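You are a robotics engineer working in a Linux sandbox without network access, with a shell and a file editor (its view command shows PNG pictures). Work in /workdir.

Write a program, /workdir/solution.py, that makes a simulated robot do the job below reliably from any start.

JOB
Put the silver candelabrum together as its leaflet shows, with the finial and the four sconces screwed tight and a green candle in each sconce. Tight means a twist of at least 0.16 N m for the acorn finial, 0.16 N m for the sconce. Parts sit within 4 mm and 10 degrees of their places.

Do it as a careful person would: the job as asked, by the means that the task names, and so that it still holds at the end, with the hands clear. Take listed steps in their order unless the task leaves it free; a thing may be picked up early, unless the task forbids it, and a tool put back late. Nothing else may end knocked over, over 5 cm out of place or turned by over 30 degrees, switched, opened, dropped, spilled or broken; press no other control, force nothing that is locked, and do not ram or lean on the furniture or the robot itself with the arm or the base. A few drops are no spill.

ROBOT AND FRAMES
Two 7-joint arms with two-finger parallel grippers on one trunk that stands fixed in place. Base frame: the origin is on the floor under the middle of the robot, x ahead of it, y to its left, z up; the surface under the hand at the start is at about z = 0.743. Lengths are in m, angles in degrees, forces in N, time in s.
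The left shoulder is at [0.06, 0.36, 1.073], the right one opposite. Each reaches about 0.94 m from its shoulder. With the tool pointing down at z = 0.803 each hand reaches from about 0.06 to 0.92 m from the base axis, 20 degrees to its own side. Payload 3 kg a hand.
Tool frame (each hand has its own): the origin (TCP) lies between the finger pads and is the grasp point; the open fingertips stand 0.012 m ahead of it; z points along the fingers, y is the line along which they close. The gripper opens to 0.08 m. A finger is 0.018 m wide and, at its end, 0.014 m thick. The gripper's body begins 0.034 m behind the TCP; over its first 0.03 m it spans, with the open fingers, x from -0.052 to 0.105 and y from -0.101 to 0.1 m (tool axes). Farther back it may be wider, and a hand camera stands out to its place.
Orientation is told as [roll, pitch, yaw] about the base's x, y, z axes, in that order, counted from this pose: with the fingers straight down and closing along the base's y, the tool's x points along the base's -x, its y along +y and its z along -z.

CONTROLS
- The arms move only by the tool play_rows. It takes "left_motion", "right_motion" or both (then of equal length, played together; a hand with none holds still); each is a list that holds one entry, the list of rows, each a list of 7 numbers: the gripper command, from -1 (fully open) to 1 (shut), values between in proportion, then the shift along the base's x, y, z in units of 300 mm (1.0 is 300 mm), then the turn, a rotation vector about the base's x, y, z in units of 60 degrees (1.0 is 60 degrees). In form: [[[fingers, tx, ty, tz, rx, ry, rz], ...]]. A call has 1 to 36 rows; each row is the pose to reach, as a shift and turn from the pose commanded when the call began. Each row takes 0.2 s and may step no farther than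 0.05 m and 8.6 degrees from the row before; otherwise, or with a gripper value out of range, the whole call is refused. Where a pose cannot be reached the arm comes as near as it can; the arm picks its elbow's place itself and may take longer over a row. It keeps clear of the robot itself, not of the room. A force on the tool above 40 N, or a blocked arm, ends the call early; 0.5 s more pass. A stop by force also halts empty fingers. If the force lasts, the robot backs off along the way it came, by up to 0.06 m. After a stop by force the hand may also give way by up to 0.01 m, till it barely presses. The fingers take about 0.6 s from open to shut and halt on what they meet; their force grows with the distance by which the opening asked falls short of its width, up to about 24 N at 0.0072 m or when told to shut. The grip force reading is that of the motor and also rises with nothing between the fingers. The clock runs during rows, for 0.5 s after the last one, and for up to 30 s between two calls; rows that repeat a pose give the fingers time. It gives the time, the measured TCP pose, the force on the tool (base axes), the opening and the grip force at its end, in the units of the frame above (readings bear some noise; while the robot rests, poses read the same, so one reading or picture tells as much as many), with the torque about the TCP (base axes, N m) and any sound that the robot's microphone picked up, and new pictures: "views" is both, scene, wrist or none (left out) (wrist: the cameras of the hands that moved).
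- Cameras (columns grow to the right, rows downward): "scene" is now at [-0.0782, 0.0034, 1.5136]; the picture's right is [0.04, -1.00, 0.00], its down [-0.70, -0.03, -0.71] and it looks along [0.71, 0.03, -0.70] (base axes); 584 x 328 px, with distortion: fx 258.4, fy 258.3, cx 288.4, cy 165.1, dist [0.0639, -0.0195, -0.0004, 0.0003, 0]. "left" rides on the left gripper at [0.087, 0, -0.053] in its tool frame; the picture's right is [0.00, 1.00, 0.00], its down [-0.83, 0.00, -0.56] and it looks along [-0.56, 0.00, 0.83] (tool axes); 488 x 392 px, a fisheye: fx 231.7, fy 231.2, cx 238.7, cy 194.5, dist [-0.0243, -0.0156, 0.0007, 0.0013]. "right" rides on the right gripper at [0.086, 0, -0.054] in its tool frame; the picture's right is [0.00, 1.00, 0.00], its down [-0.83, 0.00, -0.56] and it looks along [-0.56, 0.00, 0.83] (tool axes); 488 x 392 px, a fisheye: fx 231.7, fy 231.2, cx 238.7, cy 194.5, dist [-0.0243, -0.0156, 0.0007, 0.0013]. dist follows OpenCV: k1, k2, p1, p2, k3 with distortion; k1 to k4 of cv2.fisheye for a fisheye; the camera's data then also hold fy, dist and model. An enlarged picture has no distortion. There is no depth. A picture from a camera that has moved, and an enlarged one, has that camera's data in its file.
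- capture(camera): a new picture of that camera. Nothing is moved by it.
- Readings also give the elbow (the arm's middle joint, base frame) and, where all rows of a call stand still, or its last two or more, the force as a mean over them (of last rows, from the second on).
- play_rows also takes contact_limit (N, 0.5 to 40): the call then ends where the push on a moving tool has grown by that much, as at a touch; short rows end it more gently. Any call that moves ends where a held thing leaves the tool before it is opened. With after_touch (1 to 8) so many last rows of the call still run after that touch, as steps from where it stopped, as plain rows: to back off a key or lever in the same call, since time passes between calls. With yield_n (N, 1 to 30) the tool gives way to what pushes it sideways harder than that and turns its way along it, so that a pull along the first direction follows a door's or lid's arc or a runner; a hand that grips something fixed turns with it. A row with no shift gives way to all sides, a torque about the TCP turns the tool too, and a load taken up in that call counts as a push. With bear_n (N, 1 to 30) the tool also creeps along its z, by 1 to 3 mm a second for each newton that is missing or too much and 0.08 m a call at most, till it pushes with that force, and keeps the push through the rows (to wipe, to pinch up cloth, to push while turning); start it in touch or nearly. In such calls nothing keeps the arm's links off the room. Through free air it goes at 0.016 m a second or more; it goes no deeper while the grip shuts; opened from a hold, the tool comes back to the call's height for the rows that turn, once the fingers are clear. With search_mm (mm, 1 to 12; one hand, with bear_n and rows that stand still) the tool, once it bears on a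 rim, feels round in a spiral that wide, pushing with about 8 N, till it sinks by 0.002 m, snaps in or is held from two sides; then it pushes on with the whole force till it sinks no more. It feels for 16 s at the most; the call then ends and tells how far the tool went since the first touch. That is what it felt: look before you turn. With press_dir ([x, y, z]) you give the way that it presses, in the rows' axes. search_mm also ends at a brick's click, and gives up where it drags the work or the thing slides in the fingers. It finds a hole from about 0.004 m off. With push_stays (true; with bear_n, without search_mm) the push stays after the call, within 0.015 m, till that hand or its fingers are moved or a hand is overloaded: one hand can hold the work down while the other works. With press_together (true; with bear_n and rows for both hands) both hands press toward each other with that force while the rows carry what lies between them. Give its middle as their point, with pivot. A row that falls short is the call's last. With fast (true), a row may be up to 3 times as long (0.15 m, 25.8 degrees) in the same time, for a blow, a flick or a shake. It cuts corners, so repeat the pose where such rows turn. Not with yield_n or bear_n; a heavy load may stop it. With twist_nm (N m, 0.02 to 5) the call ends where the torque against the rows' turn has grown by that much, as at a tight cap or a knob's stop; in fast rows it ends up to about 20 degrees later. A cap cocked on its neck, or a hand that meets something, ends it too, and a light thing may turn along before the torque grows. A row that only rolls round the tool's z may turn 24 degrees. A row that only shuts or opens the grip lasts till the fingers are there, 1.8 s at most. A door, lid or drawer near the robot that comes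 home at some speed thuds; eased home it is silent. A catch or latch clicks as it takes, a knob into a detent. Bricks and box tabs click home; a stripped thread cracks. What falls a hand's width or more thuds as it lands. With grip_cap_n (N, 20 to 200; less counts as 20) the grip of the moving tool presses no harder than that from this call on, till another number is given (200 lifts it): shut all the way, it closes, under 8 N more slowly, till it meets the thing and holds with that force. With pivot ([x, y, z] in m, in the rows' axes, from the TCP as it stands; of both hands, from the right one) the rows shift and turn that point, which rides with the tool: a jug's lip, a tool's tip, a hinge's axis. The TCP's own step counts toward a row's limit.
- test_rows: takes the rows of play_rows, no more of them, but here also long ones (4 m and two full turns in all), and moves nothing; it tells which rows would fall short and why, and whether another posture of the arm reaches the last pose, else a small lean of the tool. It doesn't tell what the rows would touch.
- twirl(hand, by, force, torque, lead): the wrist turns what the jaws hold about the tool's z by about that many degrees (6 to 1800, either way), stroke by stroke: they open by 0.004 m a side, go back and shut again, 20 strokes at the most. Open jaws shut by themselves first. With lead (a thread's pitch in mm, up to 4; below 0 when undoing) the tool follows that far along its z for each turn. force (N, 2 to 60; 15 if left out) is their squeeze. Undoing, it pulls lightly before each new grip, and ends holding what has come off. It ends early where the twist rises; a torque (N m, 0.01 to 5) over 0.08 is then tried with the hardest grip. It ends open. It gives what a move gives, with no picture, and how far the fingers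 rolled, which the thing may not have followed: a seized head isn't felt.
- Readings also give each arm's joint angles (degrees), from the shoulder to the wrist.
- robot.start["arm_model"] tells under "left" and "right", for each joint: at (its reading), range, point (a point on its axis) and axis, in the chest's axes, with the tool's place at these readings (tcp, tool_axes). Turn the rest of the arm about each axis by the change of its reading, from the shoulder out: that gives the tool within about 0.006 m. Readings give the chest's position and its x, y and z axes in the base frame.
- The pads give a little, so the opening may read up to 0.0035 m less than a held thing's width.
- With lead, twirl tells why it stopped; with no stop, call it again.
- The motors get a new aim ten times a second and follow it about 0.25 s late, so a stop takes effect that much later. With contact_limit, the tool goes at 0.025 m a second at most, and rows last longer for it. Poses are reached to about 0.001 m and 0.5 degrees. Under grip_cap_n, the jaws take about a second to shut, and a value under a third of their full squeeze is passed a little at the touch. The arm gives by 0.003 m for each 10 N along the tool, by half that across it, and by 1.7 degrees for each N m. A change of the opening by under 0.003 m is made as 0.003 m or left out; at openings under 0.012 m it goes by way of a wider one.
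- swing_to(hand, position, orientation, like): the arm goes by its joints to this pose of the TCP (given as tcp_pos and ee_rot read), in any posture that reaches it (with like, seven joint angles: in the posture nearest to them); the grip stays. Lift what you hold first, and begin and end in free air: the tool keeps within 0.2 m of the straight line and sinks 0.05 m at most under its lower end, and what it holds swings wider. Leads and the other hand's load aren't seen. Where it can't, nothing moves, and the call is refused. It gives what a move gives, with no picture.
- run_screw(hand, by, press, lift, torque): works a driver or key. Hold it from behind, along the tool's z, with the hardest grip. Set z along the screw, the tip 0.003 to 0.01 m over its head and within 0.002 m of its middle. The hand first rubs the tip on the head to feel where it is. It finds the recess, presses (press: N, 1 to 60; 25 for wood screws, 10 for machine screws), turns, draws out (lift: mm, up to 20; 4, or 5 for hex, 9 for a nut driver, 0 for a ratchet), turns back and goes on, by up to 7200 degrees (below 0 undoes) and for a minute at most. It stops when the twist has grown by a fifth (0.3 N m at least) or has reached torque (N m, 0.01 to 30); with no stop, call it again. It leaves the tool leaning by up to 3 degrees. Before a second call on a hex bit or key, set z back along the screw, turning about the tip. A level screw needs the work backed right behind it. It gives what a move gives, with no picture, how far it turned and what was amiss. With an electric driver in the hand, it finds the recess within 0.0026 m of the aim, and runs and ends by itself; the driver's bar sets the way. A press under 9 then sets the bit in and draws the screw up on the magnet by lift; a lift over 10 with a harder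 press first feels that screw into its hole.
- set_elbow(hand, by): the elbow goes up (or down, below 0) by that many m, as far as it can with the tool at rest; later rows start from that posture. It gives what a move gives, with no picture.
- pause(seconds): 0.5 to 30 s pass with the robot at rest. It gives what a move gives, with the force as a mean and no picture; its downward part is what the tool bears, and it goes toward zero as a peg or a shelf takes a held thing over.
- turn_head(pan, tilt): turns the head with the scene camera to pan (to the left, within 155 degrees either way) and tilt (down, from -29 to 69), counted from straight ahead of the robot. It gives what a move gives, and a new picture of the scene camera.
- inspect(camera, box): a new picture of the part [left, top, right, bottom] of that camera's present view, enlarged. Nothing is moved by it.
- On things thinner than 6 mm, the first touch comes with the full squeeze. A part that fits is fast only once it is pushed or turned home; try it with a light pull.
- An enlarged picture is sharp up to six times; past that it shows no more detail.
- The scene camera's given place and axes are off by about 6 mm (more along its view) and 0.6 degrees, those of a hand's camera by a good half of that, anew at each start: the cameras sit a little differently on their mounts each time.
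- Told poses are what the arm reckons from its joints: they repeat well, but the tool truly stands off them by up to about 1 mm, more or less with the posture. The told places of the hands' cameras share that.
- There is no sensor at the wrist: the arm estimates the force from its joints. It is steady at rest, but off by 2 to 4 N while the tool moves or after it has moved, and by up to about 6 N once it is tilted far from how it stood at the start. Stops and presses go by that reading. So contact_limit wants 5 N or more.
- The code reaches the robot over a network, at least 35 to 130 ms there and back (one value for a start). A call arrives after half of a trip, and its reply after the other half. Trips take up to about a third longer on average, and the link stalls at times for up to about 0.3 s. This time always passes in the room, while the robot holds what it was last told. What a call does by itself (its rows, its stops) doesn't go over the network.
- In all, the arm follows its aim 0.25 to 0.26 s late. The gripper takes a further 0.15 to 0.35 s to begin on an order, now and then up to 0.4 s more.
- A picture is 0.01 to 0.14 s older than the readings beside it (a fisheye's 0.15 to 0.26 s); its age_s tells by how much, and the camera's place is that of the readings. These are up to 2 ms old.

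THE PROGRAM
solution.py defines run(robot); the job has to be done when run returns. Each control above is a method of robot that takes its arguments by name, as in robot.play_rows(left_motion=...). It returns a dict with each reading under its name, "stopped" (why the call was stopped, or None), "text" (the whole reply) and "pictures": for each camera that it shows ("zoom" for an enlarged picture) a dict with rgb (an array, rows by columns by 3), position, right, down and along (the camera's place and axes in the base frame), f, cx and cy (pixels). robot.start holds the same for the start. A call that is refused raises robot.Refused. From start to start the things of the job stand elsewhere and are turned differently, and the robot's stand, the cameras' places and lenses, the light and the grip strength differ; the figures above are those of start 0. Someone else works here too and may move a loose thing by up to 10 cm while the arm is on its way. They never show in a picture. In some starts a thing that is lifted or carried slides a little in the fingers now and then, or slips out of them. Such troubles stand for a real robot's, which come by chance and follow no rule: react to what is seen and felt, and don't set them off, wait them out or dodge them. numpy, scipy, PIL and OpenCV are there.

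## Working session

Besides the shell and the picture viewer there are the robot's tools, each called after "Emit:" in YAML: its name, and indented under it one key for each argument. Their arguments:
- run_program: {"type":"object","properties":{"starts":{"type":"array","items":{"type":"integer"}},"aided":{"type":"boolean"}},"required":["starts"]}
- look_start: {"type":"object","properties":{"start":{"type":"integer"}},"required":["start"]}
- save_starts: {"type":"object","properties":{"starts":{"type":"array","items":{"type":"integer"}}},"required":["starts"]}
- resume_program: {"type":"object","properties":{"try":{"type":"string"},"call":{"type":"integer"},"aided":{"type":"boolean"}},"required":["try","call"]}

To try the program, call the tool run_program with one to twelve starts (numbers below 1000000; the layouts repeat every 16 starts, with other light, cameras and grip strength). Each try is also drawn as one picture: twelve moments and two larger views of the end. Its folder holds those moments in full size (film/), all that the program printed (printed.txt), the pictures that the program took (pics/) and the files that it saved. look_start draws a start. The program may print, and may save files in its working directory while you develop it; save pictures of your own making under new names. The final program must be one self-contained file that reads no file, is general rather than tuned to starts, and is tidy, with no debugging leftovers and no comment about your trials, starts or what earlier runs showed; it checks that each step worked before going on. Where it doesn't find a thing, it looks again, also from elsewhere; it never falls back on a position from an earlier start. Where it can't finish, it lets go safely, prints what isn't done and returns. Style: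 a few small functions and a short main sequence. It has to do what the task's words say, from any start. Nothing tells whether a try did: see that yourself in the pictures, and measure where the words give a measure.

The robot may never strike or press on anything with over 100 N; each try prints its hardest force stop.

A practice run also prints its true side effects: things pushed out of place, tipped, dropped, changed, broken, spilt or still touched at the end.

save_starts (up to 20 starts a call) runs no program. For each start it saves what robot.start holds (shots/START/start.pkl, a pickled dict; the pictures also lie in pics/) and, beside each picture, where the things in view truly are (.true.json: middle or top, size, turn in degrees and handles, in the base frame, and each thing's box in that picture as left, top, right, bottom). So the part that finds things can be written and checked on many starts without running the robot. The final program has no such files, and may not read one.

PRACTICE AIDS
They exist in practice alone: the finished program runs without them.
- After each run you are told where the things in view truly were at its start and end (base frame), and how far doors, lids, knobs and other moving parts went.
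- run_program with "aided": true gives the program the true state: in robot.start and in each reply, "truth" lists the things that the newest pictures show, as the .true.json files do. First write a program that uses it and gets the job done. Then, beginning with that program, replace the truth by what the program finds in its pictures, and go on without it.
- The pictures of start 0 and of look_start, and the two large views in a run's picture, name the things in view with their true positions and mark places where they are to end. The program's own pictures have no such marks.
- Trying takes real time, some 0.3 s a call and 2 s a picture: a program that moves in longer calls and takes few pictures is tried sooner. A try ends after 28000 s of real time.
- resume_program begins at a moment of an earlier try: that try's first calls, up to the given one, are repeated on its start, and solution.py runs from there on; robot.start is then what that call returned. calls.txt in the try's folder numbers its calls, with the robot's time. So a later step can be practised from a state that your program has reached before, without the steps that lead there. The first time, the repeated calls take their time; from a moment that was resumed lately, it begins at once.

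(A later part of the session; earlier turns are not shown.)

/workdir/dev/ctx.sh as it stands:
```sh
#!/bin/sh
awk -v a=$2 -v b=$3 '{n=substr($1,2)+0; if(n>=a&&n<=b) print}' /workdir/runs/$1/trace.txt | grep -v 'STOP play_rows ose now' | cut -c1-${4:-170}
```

View /workdir/runs/041_start326/film.png

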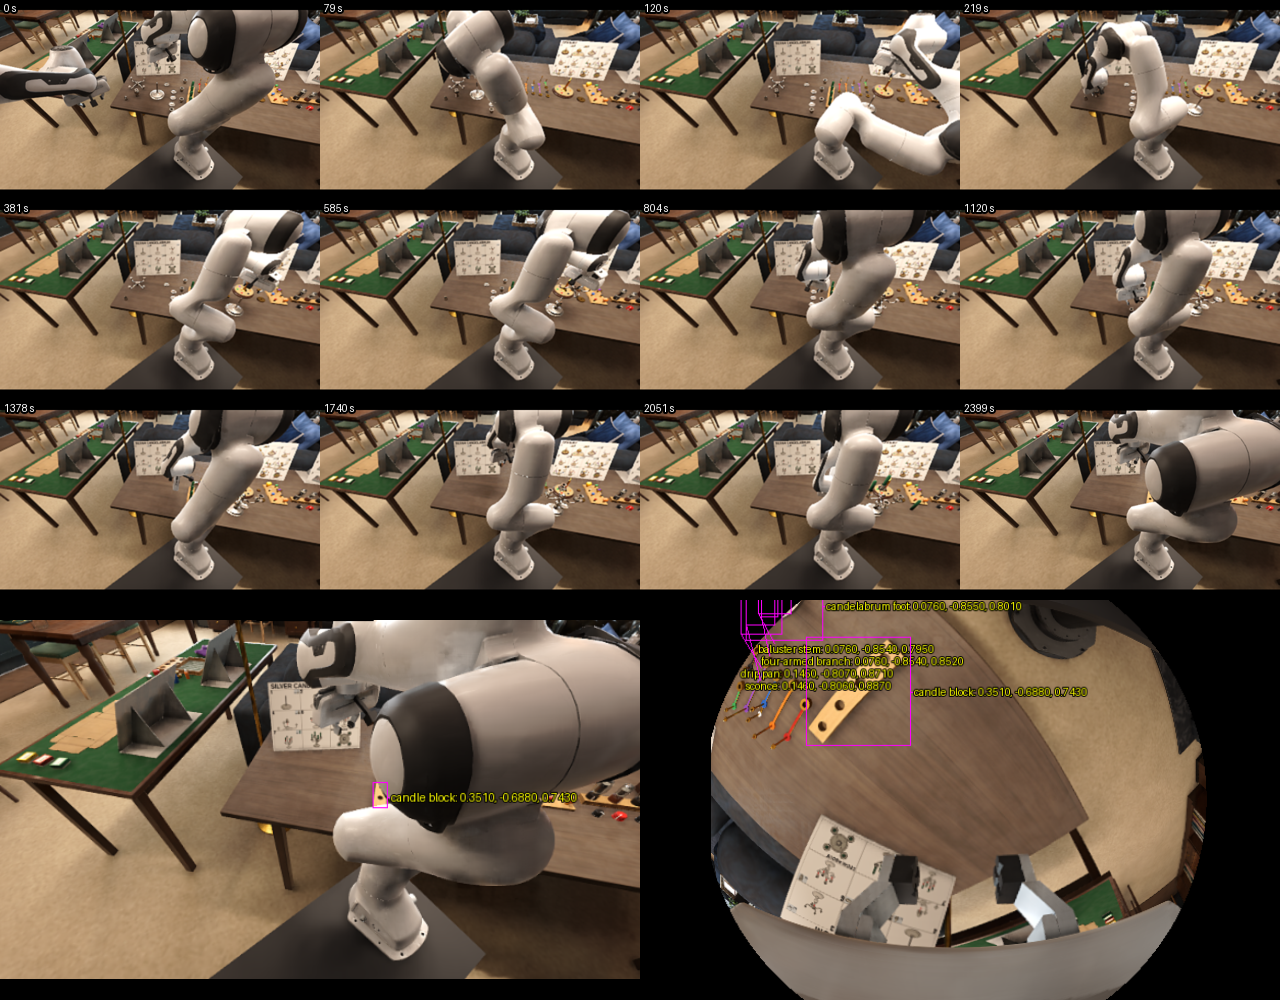

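```bash
cd /workdir && tail -8 runs/041_start326/trace.txt | cut -c1-160; echo; dev/ctx.sh 041_start326 0 100 190 | grep -v SURVEY; sed -n '28,52p' runs/041_start326/joints.txt | cut -c1-120
```

```text
[1128 2348s]   #164 candle 0.12 d [-2.  -3.5 -2. ] 0.0 err [ 20.3 114.7  -0.6] tilt 0
[1128 2348s] SEATED candle False 0.15 0.12
[1133 2358s]   #165 candle 0.70 d [-0.3 -0.5  0. ] 0.0 err [0.4 1.3 1.3] tilt 0
[1133 2358s] PICK right candle [-0.171 -0.878  0.807] y-21 t0
[1142 2375s]   #166 sconce 0.82 d [-0.3  0.3  0. ] 0.0 err [0.  0.5 1.3] tilt 0
[1146 2388s] INSERT candle [-0.1 -0.2  0.4] [1.3, -0.8, 1.4] w 19.8
[1150 2393s]   #167 candle 0.65 d [-0.  -1.2 -2. ] 0.0 err [-1.  -0.7 -0.7] tilt 0
[1150 2393s] SEATED candle True 0.65

[30 44s]   mount [-1.2  5.8 -1.3] [0.1  0.27 0.22] [ 0.4842 -0.6286  0.7393] 0.53
[34 82s]   #13 foot 0.71 d [-0.7 -0.2  0. ] 0.0 err [-0.5 -0.4  0.8] tilt 0
[34 82s] PICK right foot [ 0.54  -0.497  0.844] y1 t0
[40 93s] SPOT [ 0.035 -0.864  0.731]
[43 102s]   SHORT right [ 0.035 -0.864  0.991] [101.7  70.1   2.2] [  0.4   0.4 -15.1] [-163.7, 98.2, 110.7, 137.0, -80.4, 110.5, 50.1]
[44 102s]   SHORT right [ 0.035 -0.864  0.994] [94.6 63.4  0.3] [  0.4   0.4 -14.1] [-163.7, 99.0, 110.9, 136.0, -81.1, 111.3, 49.9]
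[45 104s]   SHORT right [ 0.035 -0.864  0.868] [ 93.2  60.7 123.1] [  0.8   0.8 -13.2] [-163.6, 98.6, 110.4, 135.5, -81.3, 111.4, 50.4]
[46 104s]   SHORT right [ 0.035 -0.864  0.991] [88.5 56.5  0.5] [  0.8   0.8 -12.7] [-163.8, 98.5, 110.3, 134.8, -81.5, 111.3, 50.0]
[52 114s]   SHORT right [ 0.035 -0.864  0.844] [ 77.6  37.3 119.4] [ 1.6  1.8 -9.8] [-163.7, 99.0, 106.6, 132.5, -85.1, 110.5, 50.2]
[54 118s]   HEARD thud
[58 122s]   #14 foot 0.02 d [ 7.9 -4.   0. ] 0.0 err [-68.2 -42.4   0.8] tilt 0
[61 127s] SWING right [-153.2, 77.9, 111.8, 98.7, -74.3, 111.3, 32.4] [-156.7, 18.9, 73.6, 104.1, -20.5, 73.2, 4.6]
[62 127s]   #15 foot 0.03 d [10.3 -1.   0. ] 0.0 err [-65.8 -39.4   0.8] tilt 0
[62 127s] MISHAP the foot does not stand where it was put
[79 177s]   #20 foot 0.50 d [ 0.9 -0.4  0. ] 0.0 err [0.9 0.8 0.8] tilt 0
[79 177s] PICK right foot [ 0.112 -0.825  0.844] y-6 t0
[85 188s] SPOT [ 0.074 -0.855  0.731]
[93 201s]   #21 foot 0.48 d [ 1.5 -0.1  0. ] 0.0 err [0.5 0.3 0.8] tilt 0
[97 210s]   #22 stem 0.86 d [ 0.  -0.2  0. ] 0.0 err [-0.8 -0.5  1.3] tilt 0
[97 210s] PICK right stem [ 0.632 -0.361  0.775] y0 t0
41 play_ r [ 0.539 -0.498  0.992] [  0   0 -15] [-120   10  105  134  -12   49    8] [0.6, -1.7, -10.7] 0.0079
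42 play_ r [ 0.144 -0.787  0.992] [  0   0 -75] [-164   99  111  138  -80  110   50] [0.7, -1.7, -9.2] 0.0079
43 play_ r [ 0.137 -0.794  0.994] [  0   0 -77] [-164   98  111  137  -80  110   50] [-0.9, -1.4, -9.7] 0.0079
44 play_ r [ 0.13  -0.8    0.994] [  0   0 -78] [-164   99  111  136  -81  111   50] [0.5, -0.6, -10.0] 0.0079
45 play_ r [ 0.128 -0.803  0.991] [ -1   1 -78] [-164   99  110  136  -81  111   50] [0.2, -1.8, -10.0] 0.0079
46 play_ r [ 0.123 -0.807  0.991] [ -1   1 -79] [-164   98  110  135  -82  111   50] [0.3, -1.0, -10.1] 0.0079
47 play_ r [ 0.121 -0.811  0.986] [ -1   1 -79] [-164   99  110  135  -82  111   50] [0.6, -0.9, -8.9] 0.0079
48 play_ r [ 0.119 -0.815  0.98 ] [ -1   1 -80] [-164   98  109  134  -83  111   50] [0.5, -1.5, -9.4] 0.0079
49 play_ r [ 0.118 -0.818  0.976] [ -1   1 -80] [-164   98  108  134  -83  110   50] [-0.9, -1.4, -9.1] 0.0079
50 play_ r [ 0.116 -0.821  0.971] [ -1   1 -81] [-164   98  107  133  -84  110   50] [0.7, -0.6, -10.3] 0.0079
51 play_ r [ 0.114 -0.824  0.967] [ -2   2 -81] [-164   99  107  133  -85  111   50] [0.4, -2.0, -10.6] 0.0079
52 play_ r [ 0.112 -0.826  0.963] [ -2   2 -82] [-164   99  107  132  -85  110   50] [1.0, -1.2, -9.5] 0.0079
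53 play_ r [ 0.112 -0.827  0.962] [ -2   2 -82] [-164   99  106  132  -85  110   50] [0.8, -1.9, -9.9] 0.0079
54 play_ r [ 0.113 -0.827  0.961] [ -2   2 -82] [-164   99  106  132  -85  110   50] [0.6, -1.0, 0.4] 0.026
55 play_ r [ 0.112 -0.826  1.046] [ -2   2 -82] [-163   87  114  127  -72  109   49] [0.9, -0.5, 0.3] 0.026
56 play_ r [ 0.112 -0.826  1.046] [ -2   2 -82] [-163   87  114  127  -72  109   49] [1.0, -0.5, 0.2] 0.026
57 play_ r [ 0.112 -0.826  1.046] [ -2   2 -82] [-163   87  114  127  -72  109   49] [0.9, -0.5, 0.2] 0.026
59 set_e r [ 0.112 -0.826  1.046] [ -2   2 -82] [-164   86  113  127  -72  108   49] [0.4, -1.4, 0.7] 0.026
60 play_ r [ 0.046 -0.948  1.106] [ -2   2 -82] [-153   78  112   99  -74  111   32] [0.0, -2.1, 0.7] 0.026
61 set_e r [ 0.047 -0.947  1.106] [ -1   2 -82] [-157   19   74  104  -20   73    5] [-0.7, -1.8, 0.6] 0.026
63 pause r [ 0.047 -0.948  1.106] [ -2   2 -82] [-157   19   74  104  -21   73    5] [0.3, -1.5, 0.1] 0.026
64 pause r [ 0.047 -0.948  1.106] [ -2   2 -82] [-157   19   74  104  -21   73    5] [0.2, -1.4, 0.2] 0.026
65 set_e r [ 0.047 -0.948  1.106] [ -2   2 -82] [-153   16   68  104  -17   72    2] [0.8, -1.4, 0.5] 0.026
66 play_ r [-0.017 -0.829  1.1  ] [  0   0 -54] [-141  -18   39  129   12   65  -55] [1.1, -1.7, 1.7] 0.026
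67 set_e r [-0.017 -0.829  1.1  ] [  0   0 -54] [-117  -14   17  129    5   64  -49] [0.0, -1.6, 1.3] 0.026
```

```bash
cd /workdir && dev/ctx.sh 041_start213 440 600 210 | grep -v "ODD\|PHANT"; awk '$1>=495 && $1<=510 || $1>=530 && $1<=542' runs/041_start213/joints.txt | cut -c1-120
```

```text
[448 869s]   #57 pan 0.50 d [-7.  -4.1  0. ] 0.0 err [ 0.1 -0.7  1.2] tilt 0
[452 878s] INSERT sconce [-0.3 -0.2 -0. ] [-0.1, -3.6, 0.5] w 28.9
[489 949s] TIGHT sconce 11 [ 1.  -3.8 -0.1] -0.03/28.9 -0.03/30.4 0.03/28.9 -0.15/30.4 -0.05/28.9 0.04/28.9 0.06/28.9 0.15/28.9 0.35/28.9 0.15/28.9 0.55/28.9
[493 954s]   #58 sconce 0.10 d [ 0.9 -4.  -2. ] 0.0 err [ 1.   1.3 -0.8] tilt 0
[495 957s]   #59 sconce 0.14 d [-0.2 -4.  -2. ] 0.0 err [-0.   1.3 -0.8] tilt 0
[495 957s] SEATED sconce False 0.10 0.14
[495 957s] MISHAP the sconce is not in its seat
[498 964s]   SHORT left [0.84  0.034 1.1  ] [-69.6  29.1  -0.6] [ 0.3 -0.3 -0.1] [23.8, 57.5, -4.1, 25.0, 3.3, 97.3, 71.4]
[501 966s]   SHORT left [0.643 0.248 1.1  ] [ 119.1 -168.8   -0.1] [-0.1  2.   4.5] [21.9, 67.0, -1.2, 6.7, 1.1, 106.4, 71.6]
[503 967s]   SHORT left [0.468 0.412 1.1  ] [ 293.8 -332.7    0.6] [0.  3.  9.5] [21.9, 66.9, -1.2, 6.8, 1.1, 106.5, 71.5]
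[505 968s]   SHORT left [0.295 0.52  1.1  ] [ 465.6 -439.8    1.1] [ 1.1  6.9 20.5] [21.8, 67.4, -1.2, 5.8, 1.1, 107.0, 71.5]
[506 968s] SURVEY 0.7342 [0.733] 15 ca[0.693 0.482] ca[0.693 0.521] ca[0.615 0.389] ca[0.587 0.312] sc[0.646 0.504] Lsc[0.589 0.421]
[507 999s]   SHORT left [0.597 0.668 0.985] [ 164.  -585.1  115.8] [ -0.7   0.  -19.9] [21.7, 66.9, -1.3, 6.7, 0.9, 107.0, 71.3]
[508 1000s]   SHORT left [0.597 0.668 1.101] [ 164.3 -581.8    0.4] [ -0.6   0.  -19.9] [21.5, 67.3, -1.3, 5.8, 0.9, 107.5, 71.0]
[514 1006s]   SHORT left [0.597 0.668 0.985] [ 166.4 -557.5  114.8] [ -2.2   1.  -18.8] [19.9, 67.0, -4.7, 6.3, 4.3, 109.1, 68.0]
[515 1006s]   #64 sconce 0.07 d [ 4.  -3.9  1. ] 0.0 err [11.1  5.4  2.2] tilt 0
[516 1006s]   SHORT left [0.597 0.668 0.985] [ 166.8 -554.3  114. ] [-2.4 -0.3 51.2] [19.6, 67.5, -4.7, 5.4, 4.3, 109.5, 67.8]
[517 1007s]   SHORT left [0.597 0.668 1.099] [ 167.  -551.8    0.8] [-2.9 -0.7 50.6] [19.6, 66.7, -4.8, 6.7, 4.1, 109.4, 68.1]
[523 1013s]   SHORT left [0.597 0.668 0.985] [ 169.2 -526.9  113. ] [-4.3 -0.5 47.8] [19.4, 67.5, -33.1, 6.1, 31.5, 111.5, 67.8]
[524 1013s]   #65 sconce 0.10 d [-1.8  3.9 -0.3] 0.0 err [ 5.3 13.3  1. ] tilt 0
[524 1013s] SEATED sconce False 0.07 0.10
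[526 1018s]   SHORT left [0.693 0.482 0.904] [  73.6 -337.8  192.5] [  12.3    1.2 -139.8] [20.4, 69.1, -65.6, 5.9, 63.4, 112.7, 65.2]
[529 1022s]   SHORT left [0.693 0.482 1.096] [  74.  -333.6    1.6] [  12.1    1.1 -137.8] [18.9, 73.0, -144.6, 5.9, 143.0, 116.2, 63.6]
[535 1028s]   SHORT left [0.693 0.482 0.9  ] [  78.2 -310.   185.8] [  11.7    2.  -127.2] [18.5, 72.1, -107.3, 5.7, 104.4, 115.4, 50.4]
[536 1028s]   #66 candle 0.71 d [ -0.2 -12.    0. ] 0.0 err [-0.9  1.1  1.2] tilt 0
[538 1040s] SWING left [18.5, 72.1, -107.3, 5.7, 104.4, 115.4, 50.4] [-137.3, -69.6, 90.1, 43.8, 73.0, 109.8, 34.1]
[543 1047s]   #67 candle 0.71 d [ 0.8 -2.4  0. ] 0.0 err [-0.1 -1.3  1.2] tilt 0
[543 1047s] PICK left candle [0.694 0.468 0.815] y65 t0
[549 1058s] SPOT [0.763 0.325 0.734]
[564 1081s]   #68 candle 0.04 d [-11.   -5.7   0. ] 0.0 err [24.5 94.2  1.2] tilt 0
[571 1088s]   #69 candle 0.12 d [-12.   -9.6   0. ] 0.0 err [23.5 90.2  1.2] tilt 0
[571 1088s] MISHAP the candle is not seen where it is expected
[576 1097s]   SHORT left [0.845 0.068 1.1  ] [-64.1  23.3  -0.4] [ 0.4 -0.3 -0.1] [-147.1, -61.6, 129.7, 25.9, 43.5, 100.0, 51.0]
[578 1100s] SWING left [-147.1, -61.6, 129.7, 25.9, 43.5, 100.0, 51.0] [-147.2, -61.6, 129.9, 25.7, 43.3, 100.1, 51.1]
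[582 1113s] SWING left [-147.2, -61.6, 129.9, 25.7, 43.3, 100.1, 51.1] [32.5, 59.5, -43.6, 28.1, 37.0, 98.2, 51.6]
[590 1123s] SURVEY 0.7342 [0.733] 15 sc[0.646 0.505] sc[0.575 0.438] ca[0.62  0.374] ca[0.762 0.325] ca[0.657 0.421] ca[0.583 0.327]
[593 1147s]   #74 sconce 0.61 d [-0.2  1.  -0.9] 0.0 err [-0.3 -0.   0.3] tilt 0
[593 1147s] SEATED sconce True 0.61
[598 1157s] TIGHT sconce 1 [ -0.9   0.5 -84.2] 0.58/30.0
496 pause r [ 0.39  -0.5    1.103] [0 0 0] [  9 -40 -27 147 -18  71  -6] [0.4, 0.5, -0.8] 0.08
497 pause r [ 0.39  -0.5    1.103] [0 0 0] [  9 -40 -27 147 -18  71  -6] [0.5, 0.6, -0.8] 0.08
498 play_ l [0.77  0.063 1.099] [ 0  0 49] [24 58 -4 25  3 97 71] [0.4, -0.4, 2.0] 0.0456
499 play_ l [0.77  0.063 1.099] [ 0  0 49] [24 58 -4 25  3 97 71] [0.3, -0.5, 2.0] 0.08
501 play_ l [0.762 0.079 1.1  ] [ 0  0 50] [ 22  67  -1   7   1 106  72] [1.3, -1.1, 0.7] 0.08
503 play_ l [0.762 0.08  1.101] [ 0  0 50] [ 22  67  -1   7   1 106  72] [0.8, -1.5, 0.3] 0.08
505 play_ l [0.761 0.08  1.101] [ 0  0 50] [ 22  67  -1   6   1 107  72] [0.4, -1.5, 0.8] 0.08
507 play_ l [0.761 0.083 1.101] [ 1  0 50] [ 22  67  -1   7   1 107  71] [-0.9, -1.1, 0.8] 0.08
508 play_ l [0.761 0.087 1.101] [ 1  0 50] [ 22  67  -1   6   1 108  71] [-0.1, -0.3, 0.7] 0.08
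509 play_ l [0.762 0.091 1.102] [ 1  0 50] [ 21  66  -1   7   1 108  71] [0.4, -1.4, 0.8] 0.08
510 play_ l [0.762 0.095 1.101] [ 1  0 49] [ 21  67  -1   6   1 108  70] [0.2, -0.7, 1.1] 0.08
530 play_ l [0.767 0.153 1.096] [ 4  2 47] [  19   73 -136    6  134  116   61] [-0.5, -0.8, 1.5] 0.0355
531 play_ l [0.768 0.156 1.094] [ 5  2 45] [  19   73 -128    6  126  116   59] [0.0, -0.8, 0.9] 0.0355
532 play_ l [0.769 0.16  1.092] [ 5  2 43] [  19   73 -122    6  119  116   56] [0.6, -1.2, 0.3] 0.0355
533 play_ l [0.77  0.163 1.09 ] [ 5  2 42] [  19   72 -116    6  113  116   55] [-0.1, -0.7, 1.1] 0.0355
534 play_ l [0.77  0.167 1.088] [ 5  3 40] [  19   72 -111    6  109  116   53] [0.4, 0.2, 0.6] 0.0355
535 play_ l [0.771 0.172 1.086] [ 5  3 38] [  18   72 -107    6  104  115   50] [-0.3, -1.1, 0.0] 0.0355
537 set_e l [0.772 0.172 1.086] [ 5  3 38] [  19   72 -112    6  110  116   50] [-0.9, -1.1, -0.3] 0.0355
538 swing l [0.772 0.172 1.086] [ 5  3 38] [-137  -70   90   44   73  110   34] [-0.4, 0.1, 0.8] 0.0355
539 play_ l [0.693 0.47  0.904] [ 0  0 75] [-129  -83   90  100   83   89   26] [-0.3, 0.3, 1.5] 0.0355
540 set_e l [0.693 0.47  0.905] [ 0  0 75] [-161  -32  148  105   22   50   52] [0.4, -0.2, -0.3] 0.0355
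541 play_ l [0.693 0.47  0.904] [ 0  0 75] [-159  -32  146  105   23   50   51] [-0.5, -0.2, 0.6] 0.0355
542 play_ l [0.693 0.47  0.9  ] [ 0  0 75] [-158  -33  145  105   25   49   50] [0.2, -0.3, 1.0] 0.0355
```

```bash
cd /workdir; ls; wc -l src/*; cat build.sh; cat src/b_hand.py
```

```text
build.sh
dev
pics
runs
shots
solution.py
src
start0
tmp
  291 src/a_vision.py
  192 src/b_hand.py
  213 src/c_table.py
  379 src/d_job.py
 1075 total
#!/bin/sh
cd /workdir; cat src/*.py "$@" > solution.py; python3 -c "import solution"; rm -rf __pycache__; date


# ---------------------------------------------------------------- the hands

DOWN = np.diag([-1.0, 1, -1, 1])
SQUEEZE = 8.5  # how much less than a part's width gives the full grip
NEAREST, FARTHEST = 0.25, 0.716  # m, from the shoulder to the wrist


def block(xs, ys, zs):
    """Points that fill a box."""
    sides = [np.linspace(low, high, int((high - low) / 14) + 2) for low, high in (xs, ys, zs)]
    return np.stack(np.meshgrid(*sides), -1).reshape(-1, 3)


FINGER = np.vstack([block((-9, 9), (0, 15), (-6, 12)), block((-10, 10), (4, 27), (-30, -14))])
PALM = np.vstack([block((-26, 26), (-103, 103), (-60, -35)), block((-52, -26), (-15, 15), (-85, -43)),
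                  block((72, 105), (-15, 15), (-54, -41))])


def tool_pose(place, yaw, tilt=0):
    """Fingers down and turned by yaw; tilt leans the hand so that its camera rises."""
    return pose(place, np.multiply.outer(yaw, UP)) @ pose(turn=np.multiply.outer(tilt, [0, 1, 0])) @ DOWN


class Hand:
    """An arm with its gripper and camera; hold is the pose of its load in the tool frame."""

    def __init__(self, robot, side):
        self.robot, self.side = robot, side
        self.sign = 1 if side == 'left' else -1
        self.shoulder = np.add(robot.start['chest position'], [0.06, 0.36 * self.sign, 0])
        self.rest = tool_pose(self.shoulder + [0.33, 0.14 * self.sign, 0.03], 0)
        self.lens = self.read(robot.start)['pictures'][side]
        self.mount = inv(self.tool) @ Picture(self.lens).told
        self.fix, self.calibrated = np.eye(4), False
        self.opening, self.load, self.hold, self.gripped = 80.0, None, None, 0

    def read(self, reply):
        self.tcp = np.array(reply[self.side + '_tcp_pos'])
        turn = Rotation.from_euler('xyz', reply[self.side + '_ee_rot'], degrees=True)
        self.tool = pose(self.tcp, turn.as_rotvec(degrees=True)) @ DOWN
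        self.width = reply[self.side + '_grip_width'] / MM
        self.push, self.torque = reply[self.side + '_ft_force'][2], reply[self.side + '_moment'][2]
        self.joints = reply[self.side + '_joint angles']
        self.stopped = reply.get('stopped') or ''
        return reply

    def wrists(self, tools):
        """Where the wrist joint stands for these tool poses."""
        way = carry(inv(tools), self.shoulder[None]) * [1, 1, 0]
        return carry(tools, 0.088 * way / norm(way, axis=2, keepdims=True) - 0.207 * UP)[:, 0]

    def shape(self, tools, opening):
        """Level discs, as middles and radii (mm), that bound the hand and its load from below in each tool pose."""
        finger = FINGER + [0, max(opening, self.gripped) / 2, 0]
        points = carry(tools, np.vstack([PALM, finger, finger * [1, -1, 1]]) * MM)
        wrists = self.wrists(tools)
        inward = self.sign * np.cross(wrists - tools[:, :3, 3], tools[:, :3, 2])
        forearms = wrists + 0.12 * (self.shoulder + 0.1 * UP - wrists)
        joints = np.stack([wrists, wrists + 0.85 * inward, forearms, tools[:, :3, 3] - 0.14 * tools[:, :3, 2]], 1)
        sizes = np.r_[np.zeros(points.shape[1]), 60, 55, 55, 48]
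        points = np.hstack([points, joints - sizes[-4:, None] * MM * UP])
        if self.load:
            bottoms, radii = cylinders(self.load.kind, tools @ self.hold, 0)
            points, sizes = np.hstack([points, bottoms]), np.r_[sizes, radii]
        return points, sizes

    def roll(self, tools):
        """How far these tool poses are turned from the middle of the last joint's range."""
        return wrap(yaw_of(tools) - bearing(tools[..., :3, 3] - self.shoulder) + 45 * self.sign)

    def strain(self, tools):
        """How hard these tool poses are for the arm; infinite where they are out of reach."""
        way = self.wrists(tools) - self.shoulder
        reach = norm(way, axis=1)
        ahead, lean, up = (pose(turn=-np.outer(bearing(way), UP)) @ tools)[:, :3, 2].T
        forearm = np.arcsin(-way[:, 2] / reach) + np.arccos(np.minimum((reach ** 2 + 0.0476) / (0.7856 * reach), 1))
        bend = np.degrees(np.arctan2(-up, ahead) - forearm) - 12
        roll = abs(self.roll(tools)) + 40 * abs(lean)
        strain = np.maximum([3 * abs(lean), (roll - 135) / 30, -bend / 15, 60 * (reach - 0.7)], 0).sum(0)
        possible = (reach > NEAREST) & (reach < FARTHEST) & (roll < 152) & (bend > -27) & (abs(lean) < 0.45)
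        return np.where(possible, strain, np.inf)

    def path(self, start, end, step=40):
        """Poses along a straight line, as far as it is in reach, turning the way round that the wrist allows."""
        ends = np.array([start, end])
        yaws = self.roll(ends) + bearing(ends[:, :3, 3] - self.shoulder) - 45 * self.sign
        ends = np.column_stack([ends[:, :3, 3], yaws, turn_of(pose(turn=-np.outer(yaws, UP)) @ ends @ DOWN)])
        change = ends[1] - ends[0]
        way = np.linspace(*ends, int(max(norm(change[:3]) / (step * MM), norm(change[3:]) / 8)) + 2)
        tools = pose(way[:, :3], np.outer(way[:, 3], UP)) @ pose(turn=way[:, 4:]) @ DOWN
        arms = self.wrists(tools) - self.shoulder
        reach = norm(arms, axis=1, keepdims=True)
        return pose(arms * [1, 1, 0] * (np.clip(reach, NEAREST, FARTHEST) / reach - 1)) @ tools

    def play(self, tools, **options):
        """Goes through some poses and watches the load; tells why it was stopped, if it was."""
        shifts, turns = (tools[:, :3, 3] - self.tcp) / 0.3, turn_of(tools @ inv(self.tool)) / 60
        rows = [[1 - self.opening / 40, *shift, *turn] for shift, turn in zip(shifts.tolist(), turns.tolist())]
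        self.read(self.robot.play_rows(**{self.side + '_motion': [rows]}, **options))
        if self.load and (abs(self.width - self.gripped) > 2.5 or 'left the tool' in self.stopped):
            raise Mishap(f'the {self.load.kind} has slipped')
        return self.stopped

    def move(self, target, step=40, **options):
        """Goes to a pose by steps of so many mm, and tells whether it got there."""
        most = 34 if options else 20
        for _ in range(6):
            way = self.path(self.tool, target, step)[1:]
            last = len(way) <= most
            stopped = self.play(np.vstack([way, way[-1:], way[-1:]]) if last else way[:most], **options)
            if stopped or last and not 2.5 < apart(self.tool, way[-1]) < 6:
                break
        return apart(self.tool, target) < 3 and norm(turn_of(inv(target) @ self.tool)) < 2

    def above(self, target):
        """How many mm higher than a pose the tool is."""
        return (self.tcp[2] - target[2, 3]) / MM

    def lower(self, target, step=5):
        """Lines up over a pose and sinks to it slowly, stopping at a touch."""
        self.move(raised(target, self.above(target)))
        return self.move(target, step, contact_limit=9)

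    def bear(self, force, **options):
        """Presses down on the spot."""
        self.play(np.array([self.tool] * 8), bear_n=force, press_dir=[0, 0, -1], **options)

    def settle(self, target):
        """Sinks to a pose, or until the load bears on something."""
        bias = self.push
        if not self.lower(target, 2):
            self.bear(max(bias + 4, 2))

    def twist(self, angle, **options):
        """Turns the tool clockwise about the vertical, and tells how far it got."""
        before = self.roll(self.tool)
        angles = np.linspace(0, angle, int(abs(angle) / 18) + 2)[1:]
        self.play(pose(self.tcp, -np.outer(angles, UP)) @ pose(-self.tcp) @ self.tool, fast=True, **options)
        return before - self.roll(self.tool)

    def unwind(self):
        """Raises the elbow when it has drifted to one side; high above the table, also untwists the upper arm."""
        if abs(self.joints[2]) > 30 and abs(self.joints[1]) > 12:
            self.read(self.robot.set_elbow(hand=self.side, by=0.2))
        if abs(self.joints[2]) > 100 and self.tcp[2] > self.shoulder[2]:
            swing, lift, twist, *others = self.joints
            orientation = Rotation.from_matrix((self.tool @ DOWN)[:3, :3]).as_euler('xyz', degrees=True)
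            with suppress(self.robot.Refused):
                self.read(self.robot.swing_to(
                    hand=self.side, position=self.tcp.tolist(), orientation=orientation.tolist(),
                    like=[wrap(swing + 180), -lift, wrap(twist + 180), *others]))

    def close(self, part, squeeze=SQUEEZE):
        """Grips a part, asking for so many mm less than its width; fingers that lose it then do not snap shut."""
        self.opening, self.gripped = max(part.size.width - squeeze, 0), part.size.width
        self.play(self.tool[None])
        if part.awkward:
            self.gripped = np.clip(self.width, self.gripped - 2, self.gripped + 22)
        require(abs(self.width - self.gripped) < 2.5, f'the fingers missed the {part.kind}')

    def open(self):
        self.opening, self.gripped, self.load = self.gripped + PLAY, 0, None
        self.play(self.tool[None])

    def look(self, point, radius):
        """An enlarged picture of what lies within so many mm of a point."""
        seen = carry(inv(self.tool @ self.mount @ self.fix), point[None])[0]
        angle = np.arctan2(norm(seen[:2]), seen[2])
        angle *= np.polyval([*self.lens['dist'][::-1], 1], angle ** 2)
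        middle = [self.lens['cx'], self.lens['cy']] + self.lens['f'] * angle * seen[:2] / norm(seen[:2])
        half = np.clip(self.lens['f'] * np.arctan2(radius * MM, norm(seen)), 36, 132)
        middle = np.clip(middle, half, np.array(self.lens['rgb'].shape[1::-1]) - half)
        reply = self.robot.inspect(camera=self.side, box=np.r_[middle - half, middle + half].tolist())
        return Picture(reply['pictures']['zoom'], self.fix)

    def view(self, name, frame, margin):
        """A picture of a whole outline."""
        points = EDGES[name]
        radius = (norm(points[:, :3] - points[:, :3].mean(0), axis=1) + points[:, 3]).max() / MM
        return self.look(middle_of(name, frame), radius + margin)

    def aimed(self, tools, point, slant=0):
        """Tool poses shifted sideways, so that the camera looks down on a point at a slant."""
        way = point - (tools @ self.mount @ self.fix)[..., :3, 3]
        back = np.cross(tools[..., :3, 1], UP) * np.tan(np.radians(slant)) * way[..., 2:]
        return pose((way + back) * [1, 1, 0]) @ tools

    def stretch(self, frames):
        """How far (mm) places are from the middle of the arm's reach."""
        return abs(norm((frames[..., :3, 3] - self.shoulder)[..., :2], axis=-1) / MM - 535)
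```

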